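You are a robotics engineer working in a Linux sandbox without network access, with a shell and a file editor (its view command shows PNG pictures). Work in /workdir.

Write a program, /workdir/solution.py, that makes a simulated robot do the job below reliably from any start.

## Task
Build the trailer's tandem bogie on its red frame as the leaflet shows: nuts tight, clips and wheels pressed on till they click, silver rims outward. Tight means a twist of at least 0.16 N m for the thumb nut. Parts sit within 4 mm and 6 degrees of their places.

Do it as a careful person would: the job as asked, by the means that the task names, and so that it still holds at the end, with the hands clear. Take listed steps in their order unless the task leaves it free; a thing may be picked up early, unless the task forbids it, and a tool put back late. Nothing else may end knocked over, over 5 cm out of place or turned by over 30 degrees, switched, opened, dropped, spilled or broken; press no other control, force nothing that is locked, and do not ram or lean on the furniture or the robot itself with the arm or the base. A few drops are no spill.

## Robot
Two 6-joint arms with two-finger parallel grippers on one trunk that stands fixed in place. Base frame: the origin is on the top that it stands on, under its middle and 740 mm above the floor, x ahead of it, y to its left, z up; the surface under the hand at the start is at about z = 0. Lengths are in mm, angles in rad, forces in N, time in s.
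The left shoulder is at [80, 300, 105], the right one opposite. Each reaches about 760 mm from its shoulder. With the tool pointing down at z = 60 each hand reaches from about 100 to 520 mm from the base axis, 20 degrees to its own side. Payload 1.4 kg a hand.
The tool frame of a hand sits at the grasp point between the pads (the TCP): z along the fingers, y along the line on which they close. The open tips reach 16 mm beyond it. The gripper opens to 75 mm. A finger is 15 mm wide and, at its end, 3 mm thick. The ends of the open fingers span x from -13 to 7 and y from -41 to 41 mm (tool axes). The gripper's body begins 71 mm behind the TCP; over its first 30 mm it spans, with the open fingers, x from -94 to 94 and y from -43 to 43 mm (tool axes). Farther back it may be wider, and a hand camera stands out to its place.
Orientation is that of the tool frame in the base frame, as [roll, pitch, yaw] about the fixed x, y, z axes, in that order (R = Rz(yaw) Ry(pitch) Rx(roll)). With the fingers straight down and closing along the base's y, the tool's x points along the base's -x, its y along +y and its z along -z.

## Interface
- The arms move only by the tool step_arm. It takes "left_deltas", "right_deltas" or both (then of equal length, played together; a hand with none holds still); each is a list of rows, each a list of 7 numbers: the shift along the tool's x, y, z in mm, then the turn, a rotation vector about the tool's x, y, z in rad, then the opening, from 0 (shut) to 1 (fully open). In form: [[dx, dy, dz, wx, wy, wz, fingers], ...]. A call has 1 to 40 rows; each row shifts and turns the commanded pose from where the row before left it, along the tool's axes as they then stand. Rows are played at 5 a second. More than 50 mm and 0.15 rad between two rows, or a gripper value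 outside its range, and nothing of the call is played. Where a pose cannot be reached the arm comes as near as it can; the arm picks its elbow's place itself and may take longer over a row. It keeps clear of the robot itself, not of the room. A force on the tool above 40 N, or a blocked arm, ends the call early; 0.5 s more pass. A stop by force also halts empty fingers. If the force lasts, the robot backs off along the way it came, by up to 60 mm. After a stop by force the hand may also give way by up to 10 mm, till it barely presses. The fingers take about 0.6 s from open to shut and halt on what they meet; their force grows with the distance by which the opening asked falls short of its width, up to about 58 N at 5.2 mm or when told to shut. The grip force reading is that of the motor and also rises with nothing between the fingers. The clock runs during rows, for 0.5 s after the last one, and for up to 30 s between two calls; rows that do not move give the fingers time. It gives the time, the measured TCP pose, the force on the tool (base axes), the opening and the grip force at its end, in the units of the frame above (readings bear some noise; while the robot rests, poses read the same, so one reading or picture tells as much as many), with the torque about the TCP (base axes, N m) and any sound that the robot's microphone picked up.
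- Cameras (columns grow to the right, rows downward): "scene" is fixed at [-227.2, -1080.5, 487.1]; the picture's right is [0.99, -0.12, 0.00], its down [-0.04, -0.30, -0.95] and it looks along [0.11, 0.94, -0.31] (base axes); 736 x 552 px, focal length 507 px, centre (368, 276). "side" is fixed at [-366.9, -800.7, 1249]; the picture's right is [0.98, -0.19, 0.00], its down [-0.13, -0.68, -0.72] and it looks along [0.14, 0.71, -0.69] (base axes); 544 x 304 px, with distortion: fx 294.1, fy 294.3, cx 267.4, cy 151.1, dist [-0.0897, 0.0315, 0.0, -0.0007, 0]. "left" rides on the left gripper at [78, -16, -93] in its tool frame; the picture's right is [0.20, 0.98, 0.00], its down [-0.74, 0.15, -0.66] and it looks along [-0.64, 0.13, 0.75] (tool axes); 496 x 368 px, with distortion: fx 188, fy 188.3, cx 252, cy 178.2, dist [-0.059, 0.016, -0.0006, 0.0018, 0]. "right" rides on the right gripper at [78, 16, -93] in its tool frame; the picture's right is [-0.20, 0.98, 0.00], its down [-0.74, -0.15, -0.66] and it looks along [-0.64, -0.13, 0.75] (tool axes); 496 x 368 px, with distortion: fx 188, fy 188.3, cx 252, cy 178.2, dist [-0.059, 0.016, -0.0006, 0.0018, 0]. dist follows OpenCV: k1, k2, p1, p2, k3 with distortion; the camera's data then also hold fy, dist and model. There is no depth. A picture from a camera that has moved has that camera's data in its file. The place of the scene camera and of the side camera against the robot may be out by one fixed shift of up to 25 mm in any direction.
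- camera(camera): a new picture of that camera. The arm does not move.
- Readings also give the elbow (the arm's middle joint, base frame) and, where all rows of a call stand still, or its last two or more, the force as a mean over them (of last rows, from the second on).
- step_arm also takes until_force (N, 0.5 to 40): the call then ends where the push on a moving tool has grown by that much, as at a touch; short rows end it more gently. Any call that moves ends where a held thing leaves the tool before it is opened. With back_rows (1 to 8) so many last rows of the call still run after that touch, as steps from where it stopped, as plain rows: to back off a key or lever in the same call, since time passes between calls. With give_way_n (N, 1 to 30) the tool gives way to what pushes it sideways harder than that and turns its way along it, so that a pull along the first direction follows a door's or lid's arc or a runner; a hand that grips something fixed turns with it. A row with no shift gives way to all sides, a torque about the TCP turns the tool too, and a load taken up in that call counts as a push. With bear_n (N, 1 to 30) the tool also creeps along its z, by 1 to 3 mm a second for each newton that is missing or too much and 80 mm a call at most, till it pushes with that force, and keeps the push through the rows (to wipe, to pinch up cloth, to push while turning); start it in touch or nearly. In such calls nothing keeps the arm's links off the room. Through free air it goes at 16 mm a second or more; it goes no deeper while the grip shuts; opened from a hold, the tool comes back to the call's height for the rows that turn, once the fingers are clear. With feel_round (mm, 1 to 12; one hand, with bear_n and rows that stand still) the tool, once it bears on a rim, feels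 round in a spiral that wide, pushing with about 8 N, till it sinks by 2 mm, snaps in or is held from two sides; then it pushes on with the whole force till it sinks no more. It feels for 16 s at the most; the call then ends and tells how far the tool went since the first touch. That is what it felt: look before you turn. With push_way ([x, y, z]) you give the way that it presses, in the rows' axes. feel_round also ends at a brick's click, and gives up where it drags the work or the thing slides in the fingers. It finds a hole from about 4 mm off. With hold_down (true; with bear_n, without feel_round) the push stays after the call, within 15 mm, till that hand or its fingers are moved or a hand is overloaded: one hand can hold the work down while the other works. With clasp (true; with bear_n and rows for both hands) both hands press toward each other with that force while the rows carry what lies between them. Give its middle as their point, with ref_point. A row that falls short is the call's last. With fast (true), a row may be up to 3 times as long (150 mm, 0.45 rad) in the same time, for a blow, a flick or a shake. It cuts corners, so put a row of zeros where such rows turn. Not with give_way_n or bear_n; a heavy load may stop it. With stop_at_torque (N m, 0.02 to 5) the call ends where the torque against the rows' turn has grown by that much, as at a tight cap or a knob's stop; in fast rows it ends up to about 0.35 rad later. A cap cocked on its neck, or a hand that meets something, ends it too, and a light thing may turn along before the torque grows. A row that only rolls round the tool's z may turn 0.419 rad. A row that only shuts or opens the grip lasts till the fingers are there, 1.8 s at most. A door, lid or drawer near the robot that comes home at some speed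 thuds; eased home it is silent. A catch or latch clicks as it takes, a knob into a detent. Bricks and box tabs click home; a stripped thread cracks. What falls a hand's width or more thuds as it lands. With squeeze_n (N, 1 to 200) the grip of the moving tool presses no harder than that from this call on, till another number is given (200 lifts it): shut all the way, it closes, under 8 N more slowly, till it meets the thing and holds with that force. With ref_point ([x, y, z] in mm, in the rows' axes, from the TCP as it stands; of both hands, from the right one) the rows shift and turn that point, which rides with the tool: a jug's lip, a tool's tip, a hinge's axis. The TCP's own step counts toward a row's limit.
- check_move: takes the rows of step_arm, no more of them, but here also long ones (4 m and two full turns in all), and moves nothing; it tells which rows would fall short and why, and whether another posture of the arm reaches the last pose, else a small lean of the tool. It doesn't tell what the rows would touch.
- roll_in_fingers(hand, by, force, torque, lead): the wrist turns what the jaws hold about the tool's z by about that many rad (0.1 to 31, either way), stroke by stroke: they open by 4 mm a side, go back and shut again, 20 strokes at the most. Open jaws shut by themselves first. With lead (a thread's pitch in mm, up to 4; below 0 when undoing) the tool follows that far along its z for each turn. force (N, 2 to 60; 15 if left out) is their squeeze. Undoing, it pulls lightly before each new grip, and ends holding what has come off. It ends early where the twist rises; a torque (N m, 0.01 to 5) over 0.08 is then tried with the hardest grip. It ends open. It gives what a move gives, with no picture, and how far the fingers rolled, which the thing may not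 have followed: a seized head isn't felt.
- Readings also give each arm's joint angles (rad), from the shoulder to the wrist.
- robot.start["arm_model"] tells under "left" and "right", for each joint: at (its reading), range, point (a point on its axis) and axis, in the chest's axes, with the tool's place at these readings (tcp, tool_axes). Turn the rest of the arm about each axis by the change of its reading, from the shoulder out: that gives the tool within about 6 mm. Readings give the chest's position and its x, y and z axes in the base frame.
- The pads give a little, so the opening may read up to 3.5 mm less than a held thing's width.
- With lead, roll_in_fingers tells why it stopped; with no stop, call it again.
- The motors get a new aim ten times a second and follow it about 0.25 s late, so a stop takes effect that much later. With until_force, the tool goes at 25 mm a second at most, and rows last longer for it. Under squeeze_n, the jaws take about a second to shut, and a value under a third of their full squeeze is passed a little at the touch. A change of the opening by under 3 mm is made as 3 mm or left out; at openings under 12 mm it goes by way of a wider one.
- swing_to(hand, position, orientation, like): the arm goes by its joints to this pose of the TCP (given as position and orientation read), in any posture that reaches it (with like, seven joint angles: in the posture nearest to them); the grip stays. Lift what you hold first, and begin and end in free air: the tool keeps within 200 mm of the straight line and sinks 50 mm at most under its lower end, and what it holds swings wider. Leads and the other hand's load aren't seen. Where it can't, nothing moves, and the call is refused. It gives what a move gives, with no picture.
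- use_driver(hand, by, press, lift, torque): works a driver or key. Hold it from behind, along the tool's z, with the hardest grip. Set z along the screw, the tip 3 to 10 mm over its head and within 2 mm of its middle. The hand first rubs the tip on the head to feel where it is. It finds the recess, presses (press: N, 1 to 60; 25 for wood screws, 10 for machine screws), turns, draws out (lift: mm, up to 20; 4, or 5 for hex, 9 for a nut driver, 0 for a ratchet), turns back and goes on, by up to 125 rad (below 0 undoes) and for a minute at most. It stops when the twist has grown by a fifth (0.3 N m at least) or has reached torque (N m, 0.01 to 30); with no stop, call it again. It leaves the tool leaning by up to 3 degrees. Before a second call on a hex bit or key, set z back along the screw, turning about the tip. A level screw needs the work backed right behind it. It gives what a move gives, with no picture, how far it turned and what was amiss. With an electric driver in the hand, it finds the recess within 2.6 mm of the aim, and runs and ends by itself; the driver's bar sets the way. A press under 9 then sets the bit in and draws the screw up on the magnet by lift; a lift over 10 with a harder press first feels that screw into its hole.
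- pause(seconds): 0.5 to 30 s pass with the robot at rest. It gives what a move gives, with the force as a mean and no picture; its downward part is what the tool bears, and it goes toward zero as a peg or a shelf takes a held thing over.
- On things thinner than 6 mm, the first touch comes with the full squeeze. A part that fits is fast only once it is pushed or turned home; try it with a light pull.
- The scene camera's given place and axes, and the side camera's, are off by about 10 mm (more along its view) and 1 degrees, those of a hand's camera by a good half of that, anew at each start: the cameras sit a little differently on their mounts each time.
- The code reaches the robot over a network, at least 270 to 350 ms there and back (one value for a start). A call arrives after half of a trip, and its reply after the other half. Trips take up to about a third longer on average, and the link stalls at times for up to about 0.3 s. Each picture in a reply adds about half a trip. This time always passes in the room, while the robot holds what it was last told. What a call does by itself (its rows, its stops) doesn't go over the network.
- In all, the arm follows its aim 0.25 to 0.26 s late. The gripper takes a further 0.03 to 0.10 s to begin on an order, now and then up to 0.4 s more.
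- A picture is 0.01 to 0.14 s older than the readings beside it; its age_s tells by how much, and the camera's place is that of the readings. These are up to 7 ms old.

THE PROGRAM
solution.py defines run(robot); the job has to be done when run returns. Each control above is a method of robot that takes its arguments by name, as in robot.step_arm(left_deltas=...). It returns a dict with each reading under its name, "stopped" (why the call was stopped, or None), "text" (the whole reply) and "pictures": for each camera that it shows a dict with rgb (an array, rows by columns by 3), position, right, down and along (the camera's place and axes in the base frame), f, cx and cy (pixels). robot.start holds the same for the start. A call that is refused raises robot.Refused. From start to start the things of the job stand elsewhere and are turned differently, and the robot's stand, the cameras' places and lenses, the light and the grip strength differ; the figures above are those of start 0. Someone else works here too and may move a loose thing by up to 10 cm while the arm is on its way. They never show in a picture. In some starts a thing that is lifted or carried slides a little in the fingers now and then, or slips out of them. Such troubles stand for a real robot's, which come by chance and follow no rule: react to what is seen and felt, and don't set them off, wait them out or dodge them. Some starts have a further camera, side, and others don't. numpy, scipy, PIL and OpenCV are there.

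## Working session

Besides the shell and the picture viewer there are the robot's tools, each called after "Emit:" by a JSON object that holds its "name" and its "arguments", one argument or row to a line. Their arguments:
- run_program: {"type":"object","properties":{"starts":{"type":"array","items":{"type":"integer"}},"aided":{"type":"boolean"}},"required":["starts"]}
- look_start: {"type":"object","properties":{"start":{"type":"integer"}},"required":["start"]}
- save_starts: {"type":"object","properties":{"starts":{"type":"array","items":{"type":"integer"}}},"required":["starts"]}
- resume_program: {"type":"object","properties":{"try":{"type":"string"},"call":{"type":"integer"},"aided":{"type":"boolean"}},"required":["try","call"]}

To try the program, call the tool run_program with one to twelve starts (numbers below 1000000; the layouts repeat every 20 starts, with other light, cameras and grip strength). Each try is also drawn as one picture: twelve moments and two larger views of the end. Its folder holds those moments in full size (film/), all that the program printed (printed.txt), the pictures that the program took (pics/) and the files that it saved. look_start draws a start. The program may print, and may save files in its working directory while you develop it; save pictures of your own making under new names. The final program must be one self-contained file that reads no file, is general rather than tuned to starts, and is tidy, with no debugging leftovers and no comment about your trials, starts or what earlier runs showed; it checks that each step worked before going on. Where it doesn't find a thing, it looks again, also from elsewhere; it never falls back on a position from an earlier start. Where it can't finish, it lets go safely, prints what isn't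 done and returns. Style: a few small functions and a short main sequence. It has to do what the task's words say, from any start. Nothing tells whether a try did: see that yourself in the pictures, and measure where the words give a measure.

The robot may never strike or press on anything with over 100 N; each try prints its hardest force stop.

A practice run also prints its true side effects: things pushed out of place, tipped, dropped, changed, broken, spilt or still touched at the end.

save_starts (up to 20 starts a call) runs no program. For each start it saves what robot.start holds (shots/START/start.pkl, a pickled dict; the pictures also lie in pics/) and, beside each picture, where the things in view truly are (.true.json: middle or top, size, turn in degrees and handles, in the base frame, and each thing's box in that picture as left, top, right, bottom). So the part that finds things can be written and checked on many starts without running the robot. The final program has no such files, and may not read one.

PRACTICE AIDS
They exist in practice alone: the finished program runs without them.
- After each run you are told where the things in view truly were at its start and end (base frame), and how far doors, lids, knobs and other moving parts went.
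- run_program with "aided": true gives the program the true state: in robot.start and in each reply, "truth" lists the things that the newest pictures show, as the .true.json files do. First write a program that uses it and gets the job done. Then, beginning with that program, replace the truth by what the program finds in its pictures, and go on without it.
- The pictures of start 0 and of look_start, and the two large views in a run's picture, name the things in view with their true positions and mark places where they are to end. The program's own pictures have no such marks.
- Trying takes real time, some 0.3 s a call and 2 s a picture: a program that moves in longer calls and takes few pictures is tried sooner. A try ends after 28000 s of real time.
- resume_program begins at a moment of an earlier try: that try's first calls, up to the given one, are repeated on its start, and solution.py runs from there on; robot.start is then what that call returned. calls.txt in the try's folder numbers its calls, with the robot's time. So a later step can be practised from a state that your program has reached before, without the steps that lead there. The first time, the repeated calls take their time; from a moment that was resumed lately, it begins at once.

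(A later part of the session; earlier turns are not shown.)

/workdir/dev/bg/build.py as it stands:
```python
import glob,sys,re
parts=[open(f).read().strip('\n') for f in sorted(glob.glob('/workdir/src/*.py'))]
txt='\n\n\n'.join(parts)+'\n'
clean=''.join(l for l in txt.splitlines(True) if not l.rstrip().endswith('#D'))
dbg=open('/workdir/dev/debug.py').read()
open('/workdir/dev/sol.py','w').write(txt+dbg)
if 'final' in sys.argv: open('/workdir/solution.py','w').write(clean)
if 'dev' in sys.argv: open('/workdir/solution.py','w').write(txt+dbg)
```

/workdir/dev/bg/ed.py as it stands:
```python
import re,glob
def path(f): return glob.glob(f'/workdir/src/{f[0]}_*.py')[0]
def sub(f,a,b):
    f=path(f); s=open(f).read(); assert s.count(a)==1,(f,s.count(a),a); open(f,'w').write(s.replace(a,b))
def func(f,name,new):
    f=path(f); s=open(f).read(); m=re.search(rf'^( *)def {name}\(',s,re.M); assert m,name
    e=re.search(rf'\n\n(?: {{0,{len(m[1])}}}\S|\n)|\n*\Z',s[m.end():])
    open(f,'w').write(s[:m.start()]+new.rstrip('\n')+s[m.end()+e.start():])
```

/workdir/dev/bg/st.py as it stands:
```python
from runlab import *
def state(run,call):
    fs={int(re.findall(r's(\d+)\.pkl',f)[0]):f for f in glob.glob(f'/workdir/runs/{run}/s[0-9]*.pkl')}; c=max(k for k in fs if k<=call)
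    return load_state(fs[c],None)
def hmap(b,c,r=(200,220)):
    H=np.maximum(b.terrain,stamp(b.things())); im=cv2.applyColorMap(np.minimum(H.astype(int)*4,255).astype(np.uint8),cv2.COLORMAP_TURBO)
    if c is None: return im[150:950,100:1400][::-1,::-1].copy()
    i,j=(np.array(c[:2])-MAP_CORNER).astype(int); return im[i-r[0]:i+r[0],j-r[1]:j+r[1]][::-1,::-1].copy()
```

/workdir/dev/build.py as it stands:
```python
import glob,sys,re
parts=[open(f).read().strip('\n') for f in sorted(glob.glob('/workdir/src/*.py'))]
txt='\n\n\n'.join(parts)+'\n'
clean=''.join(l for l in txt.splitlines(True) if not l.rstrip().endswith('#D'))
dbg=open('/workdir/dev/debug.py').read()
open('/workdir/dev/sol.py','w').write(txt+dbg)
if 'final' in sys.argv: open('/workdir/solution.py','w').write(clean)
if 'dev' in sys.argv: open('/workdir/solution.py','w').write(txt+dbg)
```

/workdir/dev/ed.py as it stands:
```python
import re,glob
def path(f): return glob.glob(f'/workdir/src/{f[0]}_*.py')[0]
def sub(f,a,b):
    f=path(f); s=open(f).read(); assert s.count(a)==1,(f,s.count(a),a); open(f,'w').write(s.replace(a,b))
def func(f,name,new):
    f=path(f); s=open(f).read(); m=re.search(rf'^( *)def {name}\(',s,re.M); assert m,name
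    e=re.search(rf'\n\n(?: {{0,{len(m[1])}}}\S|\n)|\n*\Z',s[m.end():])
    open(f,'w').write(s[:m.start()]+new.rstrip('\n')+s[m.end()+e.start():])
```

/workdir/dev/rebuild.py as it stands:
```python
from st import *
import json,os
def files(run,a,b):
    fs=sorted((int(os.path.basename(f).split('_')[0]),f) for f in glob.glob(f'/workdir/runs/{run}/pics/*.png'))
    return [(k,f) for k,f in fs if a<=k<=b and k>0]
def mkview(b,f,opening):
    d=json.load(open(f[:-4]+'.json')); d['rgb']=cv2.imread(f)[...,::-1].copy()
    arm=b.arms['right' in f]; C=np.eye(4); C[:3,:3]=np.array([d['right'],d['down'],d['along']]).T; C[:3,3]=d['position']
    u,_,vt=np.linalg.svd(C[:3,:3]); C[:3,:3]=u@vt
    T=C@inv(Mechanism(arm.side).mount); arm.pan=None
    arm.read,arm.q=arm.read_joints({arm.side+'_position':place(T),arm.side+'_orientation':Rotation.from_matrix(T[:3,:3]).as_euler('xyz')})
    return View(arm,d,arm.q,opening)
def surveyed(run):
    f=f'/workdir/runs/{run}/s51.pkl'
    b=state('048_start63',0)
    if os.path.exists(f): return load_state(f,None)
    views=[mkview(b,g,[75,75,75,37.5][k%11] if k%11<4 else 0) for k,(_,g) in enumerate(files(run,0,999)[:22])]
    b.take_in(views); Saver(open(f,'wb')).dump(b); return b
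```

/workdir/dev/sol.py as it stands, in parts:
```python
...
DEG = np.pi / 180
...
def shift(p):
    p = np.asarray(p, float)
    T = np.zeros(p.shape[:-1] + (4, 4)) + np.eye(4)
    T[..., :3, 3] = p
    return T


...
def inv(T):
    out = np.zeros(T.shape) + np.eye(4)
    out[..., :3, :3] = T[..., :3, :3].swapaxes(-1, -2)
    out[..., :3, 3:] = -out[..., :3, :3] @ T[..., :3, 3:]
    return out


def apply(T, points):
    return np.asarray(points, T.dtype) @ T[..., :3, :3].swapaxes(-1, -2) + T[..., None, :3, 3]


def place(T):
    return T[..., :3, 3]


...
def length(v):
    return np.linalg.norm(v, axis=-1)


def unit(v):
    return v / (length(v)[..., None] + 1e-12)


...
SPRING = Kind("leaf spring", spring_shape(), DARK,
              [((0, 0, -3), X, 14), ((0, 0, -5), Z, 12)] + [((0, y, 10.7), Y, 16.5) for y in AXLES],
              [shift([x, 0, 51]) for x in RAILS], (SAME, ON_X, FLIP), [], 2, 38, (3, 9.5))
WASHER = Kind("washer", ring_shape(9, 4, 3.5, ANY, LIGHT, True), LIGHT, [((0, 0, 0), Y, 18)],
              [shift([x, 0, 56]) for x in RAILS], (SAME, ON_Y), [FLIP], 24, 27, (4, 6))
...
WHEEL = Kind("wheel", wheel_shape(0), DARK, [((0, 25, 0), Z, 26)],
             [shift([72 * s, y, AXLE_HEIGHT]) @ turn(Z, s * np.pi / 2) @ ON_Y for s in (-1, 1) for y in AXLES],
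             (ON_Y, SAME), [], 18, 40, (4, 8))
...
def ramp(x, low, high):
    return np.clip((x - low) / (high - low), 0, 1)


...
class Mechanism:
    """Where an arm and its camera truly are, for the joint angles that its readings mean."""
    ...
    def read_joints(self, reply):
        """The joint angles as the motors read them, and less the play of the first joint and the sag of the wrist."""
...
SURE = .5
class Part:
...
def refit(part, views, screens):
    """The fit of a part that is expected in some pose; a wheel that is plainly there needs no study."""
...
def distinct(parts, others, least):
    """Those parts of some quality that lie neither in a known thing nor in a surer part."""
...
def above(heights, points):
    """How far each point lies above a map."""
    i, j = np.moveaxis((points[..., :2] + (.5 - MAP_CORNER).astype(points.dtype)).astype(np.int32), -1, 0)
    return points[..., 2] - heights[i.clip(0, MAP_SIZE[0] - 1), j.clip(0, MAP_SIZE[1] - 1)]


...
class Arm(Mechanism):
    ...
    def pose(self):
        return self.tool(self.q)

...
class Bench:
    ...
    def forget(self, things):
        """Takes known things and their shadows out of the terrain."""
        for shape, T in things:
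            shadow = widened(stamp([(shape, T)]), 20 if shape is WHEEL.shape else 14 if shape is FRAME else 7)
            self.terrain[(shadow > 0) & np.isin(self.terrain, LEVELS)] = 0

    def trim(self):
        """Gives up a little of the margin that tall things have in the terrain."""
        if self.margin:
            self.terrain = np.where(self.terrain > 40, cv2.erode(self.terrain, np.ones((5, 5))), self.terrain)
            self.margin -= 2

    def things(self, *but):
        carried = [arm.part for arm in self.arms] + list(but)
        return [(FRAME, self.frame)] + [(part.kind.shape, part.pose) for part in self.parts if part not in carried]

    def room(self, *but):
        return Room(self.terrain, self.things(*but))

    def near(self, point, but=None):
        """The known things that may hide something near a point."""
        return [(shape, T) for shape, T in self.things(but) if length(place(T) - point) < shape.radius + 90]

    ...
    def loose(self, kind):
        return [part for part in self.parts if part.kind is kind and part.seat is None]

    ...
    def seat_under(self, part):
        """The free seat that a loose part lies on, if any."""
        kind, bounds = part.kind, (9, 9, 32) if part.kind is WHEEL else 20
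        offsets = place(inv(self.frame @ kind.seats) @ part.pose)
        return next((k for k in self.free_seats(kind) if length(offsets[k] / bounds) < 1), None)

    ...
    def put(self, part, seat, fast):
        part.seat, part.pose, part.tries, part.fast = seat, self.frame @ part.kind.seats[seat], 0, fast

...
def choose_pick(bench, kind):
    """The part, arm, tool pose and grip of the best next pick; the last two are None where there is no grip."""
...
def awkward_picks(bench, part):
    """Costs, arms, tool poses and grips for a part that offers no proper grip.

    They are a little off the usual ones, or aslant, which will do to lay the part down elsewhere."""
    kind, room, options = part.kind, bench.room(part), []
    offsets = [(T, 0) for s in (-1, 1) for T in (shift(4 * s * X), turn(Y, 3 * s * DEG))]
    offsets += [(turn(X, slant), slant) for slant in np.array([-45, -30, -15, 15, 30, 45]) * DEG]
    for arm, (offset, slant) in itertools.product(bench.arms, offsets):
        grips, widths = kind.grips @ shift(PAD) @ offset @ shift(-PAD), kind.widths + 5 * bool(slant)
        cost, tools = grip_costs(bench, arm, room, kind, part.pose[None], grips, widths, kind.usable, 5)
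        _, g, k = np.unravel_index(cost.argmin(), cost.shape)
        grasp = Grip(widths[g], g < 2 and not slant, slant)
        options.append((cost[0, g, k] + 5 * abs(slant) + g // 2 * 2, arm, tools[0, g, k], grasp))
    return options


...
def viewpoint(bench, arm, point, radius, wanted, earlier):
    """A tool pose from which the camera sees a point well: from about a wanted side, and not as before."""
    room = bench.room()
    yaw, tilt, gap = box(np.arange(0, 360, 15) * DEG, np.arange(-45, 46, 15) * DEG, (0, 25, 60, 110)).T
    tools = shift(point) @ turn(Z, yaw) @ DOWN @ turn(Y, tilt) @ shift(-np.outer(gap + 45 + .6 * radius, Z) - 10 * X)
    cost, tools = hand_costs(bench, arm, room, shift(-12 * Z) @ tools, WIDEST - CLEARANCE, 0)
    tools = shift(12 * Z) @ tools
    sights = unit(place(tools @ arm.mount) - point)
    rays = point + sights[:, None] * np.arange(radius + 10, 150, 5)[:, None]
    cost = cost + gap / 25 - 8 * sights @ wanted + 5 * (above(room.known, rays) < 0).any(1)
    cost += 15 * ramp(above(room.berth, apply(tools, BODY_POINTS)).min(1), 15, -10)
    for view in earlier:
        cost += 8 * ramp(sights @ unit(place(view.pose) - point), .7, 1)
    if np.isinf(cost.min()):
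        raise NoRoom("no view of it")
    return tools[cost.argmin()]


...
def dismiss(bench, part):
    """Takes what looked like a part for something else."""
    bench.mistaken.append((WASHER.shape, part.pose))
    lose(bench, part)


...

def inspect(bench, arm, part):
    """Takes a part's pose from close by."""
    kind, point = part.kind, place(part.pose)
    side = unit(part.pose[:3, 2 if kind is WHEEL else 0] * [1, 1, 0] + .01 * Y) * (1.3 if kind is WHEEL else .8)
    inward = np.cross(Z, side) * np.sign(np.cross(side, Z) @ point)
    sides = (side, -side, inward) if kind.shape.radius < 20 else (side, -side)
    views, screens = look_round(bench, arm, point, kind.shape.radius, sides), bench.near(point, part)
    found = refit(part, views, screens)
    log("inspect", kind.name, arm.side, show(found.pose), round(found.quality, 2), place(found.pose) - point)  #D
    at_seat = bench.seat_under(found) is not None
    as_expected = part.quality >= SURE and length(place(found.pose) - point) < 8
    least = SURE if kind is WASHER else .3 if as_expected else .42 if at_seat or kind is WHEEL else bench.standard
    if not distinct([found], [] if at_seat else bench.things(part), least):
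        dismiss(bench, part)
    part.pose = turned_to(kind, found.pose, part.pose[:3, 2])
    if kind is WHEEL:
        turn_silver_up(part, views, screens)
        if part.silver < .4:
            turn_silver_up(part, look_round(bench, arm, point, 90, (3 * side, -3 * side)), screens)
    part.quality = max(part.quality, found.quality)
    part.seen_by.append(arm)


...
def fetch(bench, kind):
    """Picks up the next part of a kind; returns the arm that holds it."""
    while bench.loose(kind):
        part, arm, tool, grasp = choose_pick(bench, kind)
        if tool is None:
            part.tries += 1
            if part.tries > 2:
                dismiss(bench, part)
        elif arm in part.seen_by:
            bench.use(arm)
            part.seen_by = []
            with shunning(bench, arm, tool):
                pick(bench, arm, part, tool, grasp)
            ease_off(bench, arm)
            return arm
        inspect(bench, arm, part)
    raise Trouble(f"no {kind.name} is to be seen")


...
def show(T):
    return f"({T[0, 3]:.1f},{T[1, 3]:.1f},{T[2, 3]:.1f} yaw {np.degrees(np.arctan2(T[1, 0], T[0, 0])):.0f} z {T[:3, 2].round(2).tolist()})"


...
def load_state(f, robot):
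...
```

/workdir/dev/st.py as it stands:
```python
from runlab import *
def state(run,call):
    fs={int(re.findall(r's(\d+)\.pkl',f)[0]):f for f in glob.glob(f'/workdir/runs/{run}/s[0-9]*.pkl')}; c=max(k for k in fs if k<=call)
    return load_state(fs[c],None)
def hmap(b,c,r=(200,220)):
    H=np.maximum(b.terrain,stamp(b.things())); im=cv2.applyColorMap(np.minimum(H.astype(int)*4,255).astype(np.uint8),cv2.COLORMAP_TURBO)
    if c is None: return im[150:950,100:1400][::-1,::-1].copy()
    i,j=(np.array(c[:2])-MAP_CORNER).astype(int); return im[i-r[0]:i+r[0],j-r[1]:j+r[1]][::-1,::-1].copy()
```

```bash
cd /workdir/dev; cat > /tmp/a.py <<'E'
from rebuild import *
import sys
run,lo,hi=sys.argv[1],int(sys.argv[2]),int(sys.argv[3])
b=surveyed(run)
for p in b.parts:
    if p.kind is SPRING: b.put(p,len([q for q in b.parts if q.kind is SPRING and q.seat is not None]),False)
b.parts=[p for p in b.parts if p.kind is not WASHER]
fs=files(run,lo,hi)
def tool(f):
    d=json.load(open(f[:-4]+'.json')); C=np.eye(4); C[:3,:3]=np.array([d['right'],d['down'],d['along']]).T; C[:3,3]=d['position']
    arm=b.arms['right' in f]; u,_,vt=np.linalg.svd(C[:3,:3]); C[:3,:3]=u@vt
    T=C@inv(Mechanism(arm.side).mount); arm.pan=None
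    arm.read,arm.q=arm.read_joints({arm.side+'_position':place(T),arm.side+'_orientation':Rotation.from_matrix(T[:3,:3]).as_euler('xyz')})
    return arm.pose
Ts=[tool(f) for k,f in fs]
i=0
while i<len(fs)-2:
    # candidate aim points for each view
    c=[np.array([apply(T,[[10,0,g+45+.6*WASHER.shape.radius]])[0] for g in (0,25,60,110)]) for T in Ts[i:i+3]]
    best=min(((length(a-bb)+length(a-cc),(a+bb+cc)/3) for a in c[0] for bb in c[1] for cc in c[2]),key=lambda x:x[0])
    if best[0]<32 and -15<best[1][2]<70:
        vs=[mkview(b,f,75) for k,f in fs[i:i+3]]; P=best[1]; P[2]=4 if P[2]<25 else 56
        f=refit(Part(WASHER,shift(P)),vs,b.near(P))
        print(fs[i][0],P.round(),show(f.pose),round(f.quality,2),flush=True); i+=3
    else: i+=1
E
(PYTHONPATH=.:$PYTHONPATH OMP_NUM_THREADS=1 timeout 560 python /tmp/a.py 056_start126 500 1960 > /tmp/p1.txt 2>&1 & PYTHONPATH=.:$PYTHONPATH OMP_NUM_THREADS=1 timeout 560 python /tmp/a.py 049_start106 280 2500 > /tmp/p2.txt 2>&1; wait); cut -c1-110 /tmp/p1.txt | tail -30; echo; cut -c1-110 /tmp/p2.txt | tail -40
```

```text
503 [603. 232.   4.] (615.9,244.2,8.9 yaw -97 z [-0.98, 0.12, 0.18]) 0.1
515 [598. 238.   4.] (597.3,231.1,22.3 yaw 90 z [0.96, -0.01, -0.27]) 0.07
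526 [619. 174.   4.] (619.5,175.1,6.3 yaw 100 z [0.0, 0.0, 1.0]) 0.52
551 [622.  43.   4.] (629.0,55.7,15.1 yaw -127 z [0.0, -0.0, 1.0]) 0.37
616 [157. 494.   4.] (147.4,493.2,10.6 yaw -27 z [-0.45, -0.89, -0.0]) 0.32
677 [108. 313.   4.] (95.3,315.5,14.0 yaw -64 z [-0.44, -0.21, 0.87]) 0.3
737 [647. 501.   4.] (644.9,499.8,5.3 yaw 167 z [0.19, 0.81, 0.56]) 0.35
794 [ 584. -258.    4.] (584.5,-258.7,6.2 yaw -33 z [-0.54, -0.84, -0.0]) 0.41
858 [226. -51.  56.] (226.0,-50.5,51.8 yaw -154 z [-0.44, 0.9, 0.0]) 0.4
868 [224. -55.   4.] (226.3,-50.9,9.0 yaw -135 z [-0.7, 0.71, 0.0]) 0.22
877 [565. -53.   4.] (574.7,-47.6,4.9 yaw -70 z [-0.94, -0.34, -0.0]) 0.3
939 [ 579. -152.    4.] (578.7,-151.5,10.1 yaw 162 z [0.31, 0.95, -0.01]) 0.37
1006 [576.  70.   4.] (580.0,72.2,7.4 yaw -172 z [-0.14, 0.99, 0.0]) 0.3
1068 [572.  97.   4.] (572.6,81.8,4.5 yaw -95 z [-1.0, 0.09, 0.0]) 0.24
1131 [136. 496.   4.] (131.3,493.3,11.9 yaw -41 z [-0.62, -0.72, 0.31]) 0.27
1190 [176. 499.   4.] (171.3,493.9,7.8 yaw -6 z [-0.11, -0.99, -0.0]) 0.37
1249 [103. 493.   4.] (113.6,494.1,9.4 yaw -34 z [-0.53, -0.79, 0.3]) 0.27
1304 [ 580. -238.    4.] (578.3,-252.7,5.5 yaw -92 z [-1.0, 0.03, -0.0]) 0.37
1371 [226. -51.  56.] (226.3,-51.8,52.7 yaw 87 z [1.0, -0.05, 0.0]) 0.45
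1385 [223. -56.   4.] (223.3,-55.7,4.3 yaw 0 z [0.0, 0.0, 1.0]) 0.0
1391 [ 666. -189.    4.] (661.2,-195.0,4.7 yaw 1 z [0.0, 0.0, 1.0]) 0.0
1455 [344. 587.   4.] (353.0,579.2,11.5 yaw 165 z [0.21, 0.77, 0.61]) 0.3
1512 [ 580. -210.    4.] (583.4,-217.9,5.5 yaw 154 z [0.44, 0.9, 0.0]) 0.27
1575 [ 175. -142.    4.] (182.9,-143.5,7.8 yaw 2 z [0.04, -0.89, 0.45]) 0.24
1640 [354. 584.   4.] (356.9,577.2,5.8 yaw 164 z [0.21, 0.75, 0.63]) 0.31
1699 [116. 496.   4.] (119.7,493.2,6.4 yaw -10 z [-0.17, -0.99, -0.0]) 0.39
1759 [595.  89.  56.] (601.8,81.7,57.8 yaw 86 z [0.0, -0.0, 1.0]) 0.46
1819 [ 67. 492.   4.] (53.8,495.8,6.5 yaw -28 z [-0.46, -0.85, 0.25]) 0.24
1926 [224. -52.  56.] (225.6,-50.4,52.6 yaw -156 z [-0.41, 0.91, 0.0]) 0.42

661 [ 610. -256.    4.] (621.8,-250.1,6.2 yaw 124 z [0.83, 0.56, -0.0]) 0.43
670 [ 619. -250.    4.] (623.8,-251.1,8.0 yaw -16 z [-0.28, -0.96, 0.0]) 0.48
677 [ 615. -258.    4.] (624.3,-249.5,9.6 yaw 172 z [0.14, 0.99, 0.0]) 0.48
685 [ 213. -191.    4.] (215.0,-183.2,10.1 yaw 100 z [0.82, 0.14, 0.55]) 0.05
748 [ 606. -147.    4.] (610.6,-147.7,8.3 yaw 179 z [0.02, 1.0, -0.0]) 0.43
757 [ 611. -143.    4.] (608.9,-146.0,8.3 yaw -80 z [-0.99, -0.17, -0.0]) 0.5
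820 [226. -53.   4.] (233.1,-63.2,9.0 yaw 170 z [0.17, 0.99, -0.01]) 0.32
830 [231. -51.  56.] (227.7,-52.1,58.1 yaw -102 z [-0.98, 0.21, 0.0]) 0.47
886 [265.  92.   4.] (264.7,94.1,9.2 yaw 139 z [-0.0, -0.0, 1.0]) 0.28
896 [587.  74.   4.] (590.1,75.4,7.2 yaw -175 z [-0.08, 1.0, -0.0]) 0.43
908 [593.  73.   4.] (604.5,81.0,6.5 yaw -27 z [-0.46, -0.89, 0.0]) 0.38
971 [ 615. -228.    4.] (618.5,-244.7,6.3 yaw -48 z [-0.75, -0.67, -0.0]) 0.44
1036 [354. 217.  56.] (354.1,208.7,15.1 yaw -74 z [-0.89, -0.26, 0.37]) 0.34
1100 [216.   3.   4.] (214.8,1.1,9.8 yaw 58 z [0.24, -0.07, 0.97]) 0.37
1162 [161. 492.   4.] (174.4,501.0,12.4 yaw -1 z [-0.02, -0.82, 0.57]) 0.3
1218 [ 606. -130.    4.] (614.7,-134.4,6.1 yaw 89 z [1.0, -0.03, 0.0]) 0.43
1224 [ 611. -135.    4.] (613.6,-133.7,6.4 yaw 143 z [0.6, 0.8, -0.0]) 0.46
1245 [ 611. -141.    4.] (611.1,-134.9,8.0 yaw -180 z [-0.0, 1.0, -0.0]) 0.42
1325 [354. 588.   4.] (347.6,584.1,20.7 yaw -179 z [-0.02, 0.79, 0.62]) 0.34
1384 [116. 491.   4.] (121.5,494.1,11.4 yaw -16 z [-0.28, -0.96, -0.0]) 0.35
1444 [599.  45.   4.] (602.2,55.4,6.7 yaw -46 z [-0.72, -0.7, -0.0]) 0.39
1501 [ 606. -130.    4.] (613.0,-136.4,8.4 yaw -162 z [-0.31, 0.95, 0.0]) 0.45
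1565 [598.  68.   4.] (604.1,78.8,6.3 yaw -160 z [-0.31, 0.88, -0.37]) 0.41
1626 [597.  95.   4.] (603.5,83.5,5.5 yaw 147 z [0.52, 0.81, -0.28]) 0.31
1688 [355. 601.   4.] (350.1,604.2,14.3 yaw -161 z [-0.33, 0.93, -0.17]) 0.24
1744 [ 614. -206.    4.] (615.6,-199.7,5.2 yaw -133 z [-0.73, 0.68, -0.0]) 0.4
1807 [596. 110.   4.] (598.1,120.4,6.8 yaw -153 z [-0.45, 0.89, 0.0]) 0.35
1867 [325.  43.   4.] (322.4,35.1,9.5 yaw 169 z [0.16, 0.85, 0.5]) 0.3
1928 [ 89. 491.   4.] (98.9,493.0,13.7 yaw 7 z [0.13, -0.99, -0.0]) 0.27
1986 [598. 171.   4.] (602.2,171.9,5.1 yaw -5 z [-0.05, -0.59, 0.81]) 0.34
2048 [336. 579.   4.] (335.6,573.8,17.3 yaw 64 z [0.88, -0.43, -0.21]) 0.3
2103 [ 614. -153.    4.] (612.1,-147.7,9.7 yaw 171 z [0.16, 0.99, -0.0]) 0.41
2125 [ 609. -147.    4.] (614.8,-143.0,7.4 yaw 162 z [0.31, 0.95, 0.0]) 0.41
2146 [ 610. -149.    4.] (613.1,-141.8,8.6 yaw 161 z [0.33, 0.95, 0.0]) 0.46
2154 [ 611. -148.    4.] (613.3,-139.4,6.3 yaw 148 z [0.52, 0.85, 0.0]) 0.45
2218 [594. 148.   4.] (595.6,138.7,8.0 yaw -101 z [-0.98, 0.19, 0.0]) 0.4
2277 [660. 500.   4.] (658.2,490.6,2.4 yaw -46 z [0.24, -0.12, 0.96]) 0.31
2336 [619. 101.  56.] (610.4,92.2,61.5 yaw -84 z [0.0, 0.0, 1.0]) 0.43
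2394 [603.  16.   4.] (601.7,7.2,6.8 yaw -97 z [-0.99, 0.12, 0.0]) 0.37
2453 [ 613. -180.    4.] (616.4,-183.9,6.4 yaw -128 z [-0.79, 0.61, 0.0]) 0.36
```

```bash
cd /workdir/dev; cat > /tmp/e.py <<'E'
from ed import *
sub('j','''def inspect(bench, arm, part):''','''def least_quality(bench, part, found):
    """How well a part has to fit from close by. A stud or an edge can look much like a washer on its rim."""
    kind, at_seat = part.kind, bench.seat_under(found) is not None
    if kind is WASHER and abs(found.pose[2, 2]) < .7:
        return 1 if at_seat else SURE
    if part.quality >= SURE and length(place(found.pose) - place(part.pose)) < 8:
        return .3
    return SURE if kind is WASHER else .42 if at_seat or kind is WHEEL else bench.standard


def inspect(bench, arm, part):''')
sub('j','''    at_seat = bench.seat_under(found) is not None
    as_expected = part.quality >= SURE and length(place(found.pose) - point) < 8
    least = SURE if kind is WASHER else .3 if as_expected else .42 if at_seat or kind is WHEEL else bench.standard
    if not distinct([found], [] if at_seat else bench.things(part), least):
''','''    others = bench.things(part) if bench.seat_under(found) is None else []
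    if not distinct([found], others, least_quality(bench, part, found)):
''')
sub('j','''            part.tries += 1
            if part.tries > 2:
                dismiss(bench, part)
''','''            part.tries += 1
            if part.tries > 4:
                dismiss(bench, part)
            if part.seen_by:
                bench.trim()
''')
sub('i','''    cost += 15 * ramp(above(room.berth''','''    cost += 10 * ramp((above(bench.terrain, rays) < 0).sum(1), 1, 5)
    cost += 15 * ramp(above(room.berth''')
sub('i','5 * abs(slant)','45 * slant ** 2')
E
PYTHONPATH=.:$PYTHONPATH python /tmp/e.py; python build.py; cat > /tmp/a.py <<'E'
from rebuild import *
b=load_state('/tmp/b126.pkl',None); b.busy=None
p=b.loose(WASHER)[0]; b.forget([(WASHER.shape,p.pose)]); arm=b.arms[0]; point=place(p.pose)
class V: pass
for yaw in (0,58,100,140):
  side=.8*np.array([np.cos(yaw*DEG),np.sin(yaw*DEG),0]); inward=np.cross(Z, side) * np.sign(np.cross(side, Z) @ point); vs=[]
  for s in (side,-side,inward):
    T=viewpoint(b,arm,point,WASHER.shape.radius,unit(Z+s),vs); v=V(); v.pose=T@arm.mount; vs.append(v)
  print(yaw,[place(v.pose).round().tolist() for v in vs])
for run,a,c in (('056_start126',119,121),('049_start106',120,123)):
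  b=surveyed(run)
  s0,s1=[p for p in b.parts if p.kind is SPRING]
  if s0.pose[0,3]>600: s0,s1=s1,s0
  b.put(s0,1,False); s0.checked=True
  vs=[mkview(b,f,75) for k,f in files(run,a,c)]
  for i in range(3):
    f=refit(s1,vs,[]); s1.pose=f.pose
    b.busy=None
    r=choose_pick(b,SPRING); print(r[1].side, show(r[2]), r[3])
E
PYTHONPATH=.:$PYTHONPATH python /tmp/a.py 2>&1 | tail -40 | cut -c1-170
```

```text
0 [[608.0, 271.0, 191.0], [494.0, 276.0, 78.0], [398.0, 158.0, 138.0]]
58 [[608.0, 271.0, 191.0], [435.0, 206.0, 103.0], [525.0, 305.0, 78.0]]
100 [[525.0, 305.0, 78.0], [608.0, 271.0, 191.0], [398.0, 158.0, 138.0]]
140 [[494.0, 276.0, 78.0], [608.0, 271.0, 191.0], [398.0, 158.0, 138.0]]
choose leaf spring [[51.1]] stops 453 [0.] 0 0
picking 15.1 11.1 False Grip(width=np.float64(12.0), mounts=np.False_, slant=0)
left (633.3,347.7,24.2 yaw -152 z [0.59, -0.42, -0.69]) Grip(width=np.float64(12.0), mounts=np.False_, slant=0)
choose leaf spring [[51.6]] stops 453 [0.] 0 0
picking 15.6 11.6 False Grip(width=np.float64(12.0), mounts=np.False_, slant=0)
left (631.2,347.0,24.3 yaw -151 z [0.6, -0.42, -0.68]) Grip(width=np.float64(12.0), mounts=np.False_, slant=0)
choose leaf spring [[51.1]] stops 453 [0.] 0 0
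picking 15.1 11.1 False Grip(width=np.float64(12.0), mounts=np.False_, slant=0)
left (632.7,347.7,24.3 yaw -152 z [0.59, -0.42, -0.69]) Grip(width=np.float64(12.0), mounts=np.False_, slant=0)
choose leaf spring [[60.0]] stops 445 [0.] 0 0
picking inf 12.1 True Grip(width=np.float64(21.5), mounts=np.False_, slant=np.float64(-0.2617993877991494))
left (586.3,329.6,36.4 yaw 98 z [0.21, -0.57, -0.8]) Grip(width=np.float64(21.5), mounts=np.False_, slant=np.float64(-0.2617993877991494))
choose leaf spring [[60.0]] stops 445 [0.] 0 0
picking inf 10.8 True Grip(width=np.float64(17.0), mounts=np.False_, slant=np.float64(-0.2617993877991494))
left (632.8,342.0,23.5 yaw -152 z [0.55, -0.21, -0.81]) Grip(width=np.float64(17.0), mounts=np.False_, slant=np.float64(-0.2617993877991494))
choose leaf spring [[60.0]] stops 445 [0.] 0 0
picking inf 11.2 True Grip(width=np.float64(21.5), mounts=np.False_, slant=np.float64(-0.2617993877991494))
left (586.5,329.0,36.1 yaw 98 z [0.21, -0.55, -0.8]) Grip(width=np.float64(21.5), mounts=np.False_, slant=np.float64(-0.2617993877991494))
```

```bash
cd /workdir/dev; echo '{"troubles":12,"calls":400,"flat":0}' > config.json; python build.py dev; grep -n "config\|CONFIG" ../solution.py | head
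```

```text
2368:CONFIG = json.load(open("/workdir/dev/config.json"))
2413:    if TROUBLES[0] > CONFIG.get("troubles", 1e9): raise KeyboardInterrupt
2440:    if CONFIG.get("until") == kind.name or CALLS[0] - CONFIG.get("call", 0) > CONFIG.get("calls", 1e9): raise KeyboardInterrupt
2451:        if CONFIG.get("try"):
2452:            CALLS[0] = CONFIG["call"]
2453:            bench = load_state(f"/workdir/runs/{CONFIG['try']}/s{CONFIG['call']}.pkl", robot)
2469:    if not (CONFIG.get("flat") and arm.part.kind is WHEEL and len(bench.free_seats(WHEEL)) == 1 and not DROPPED):
```

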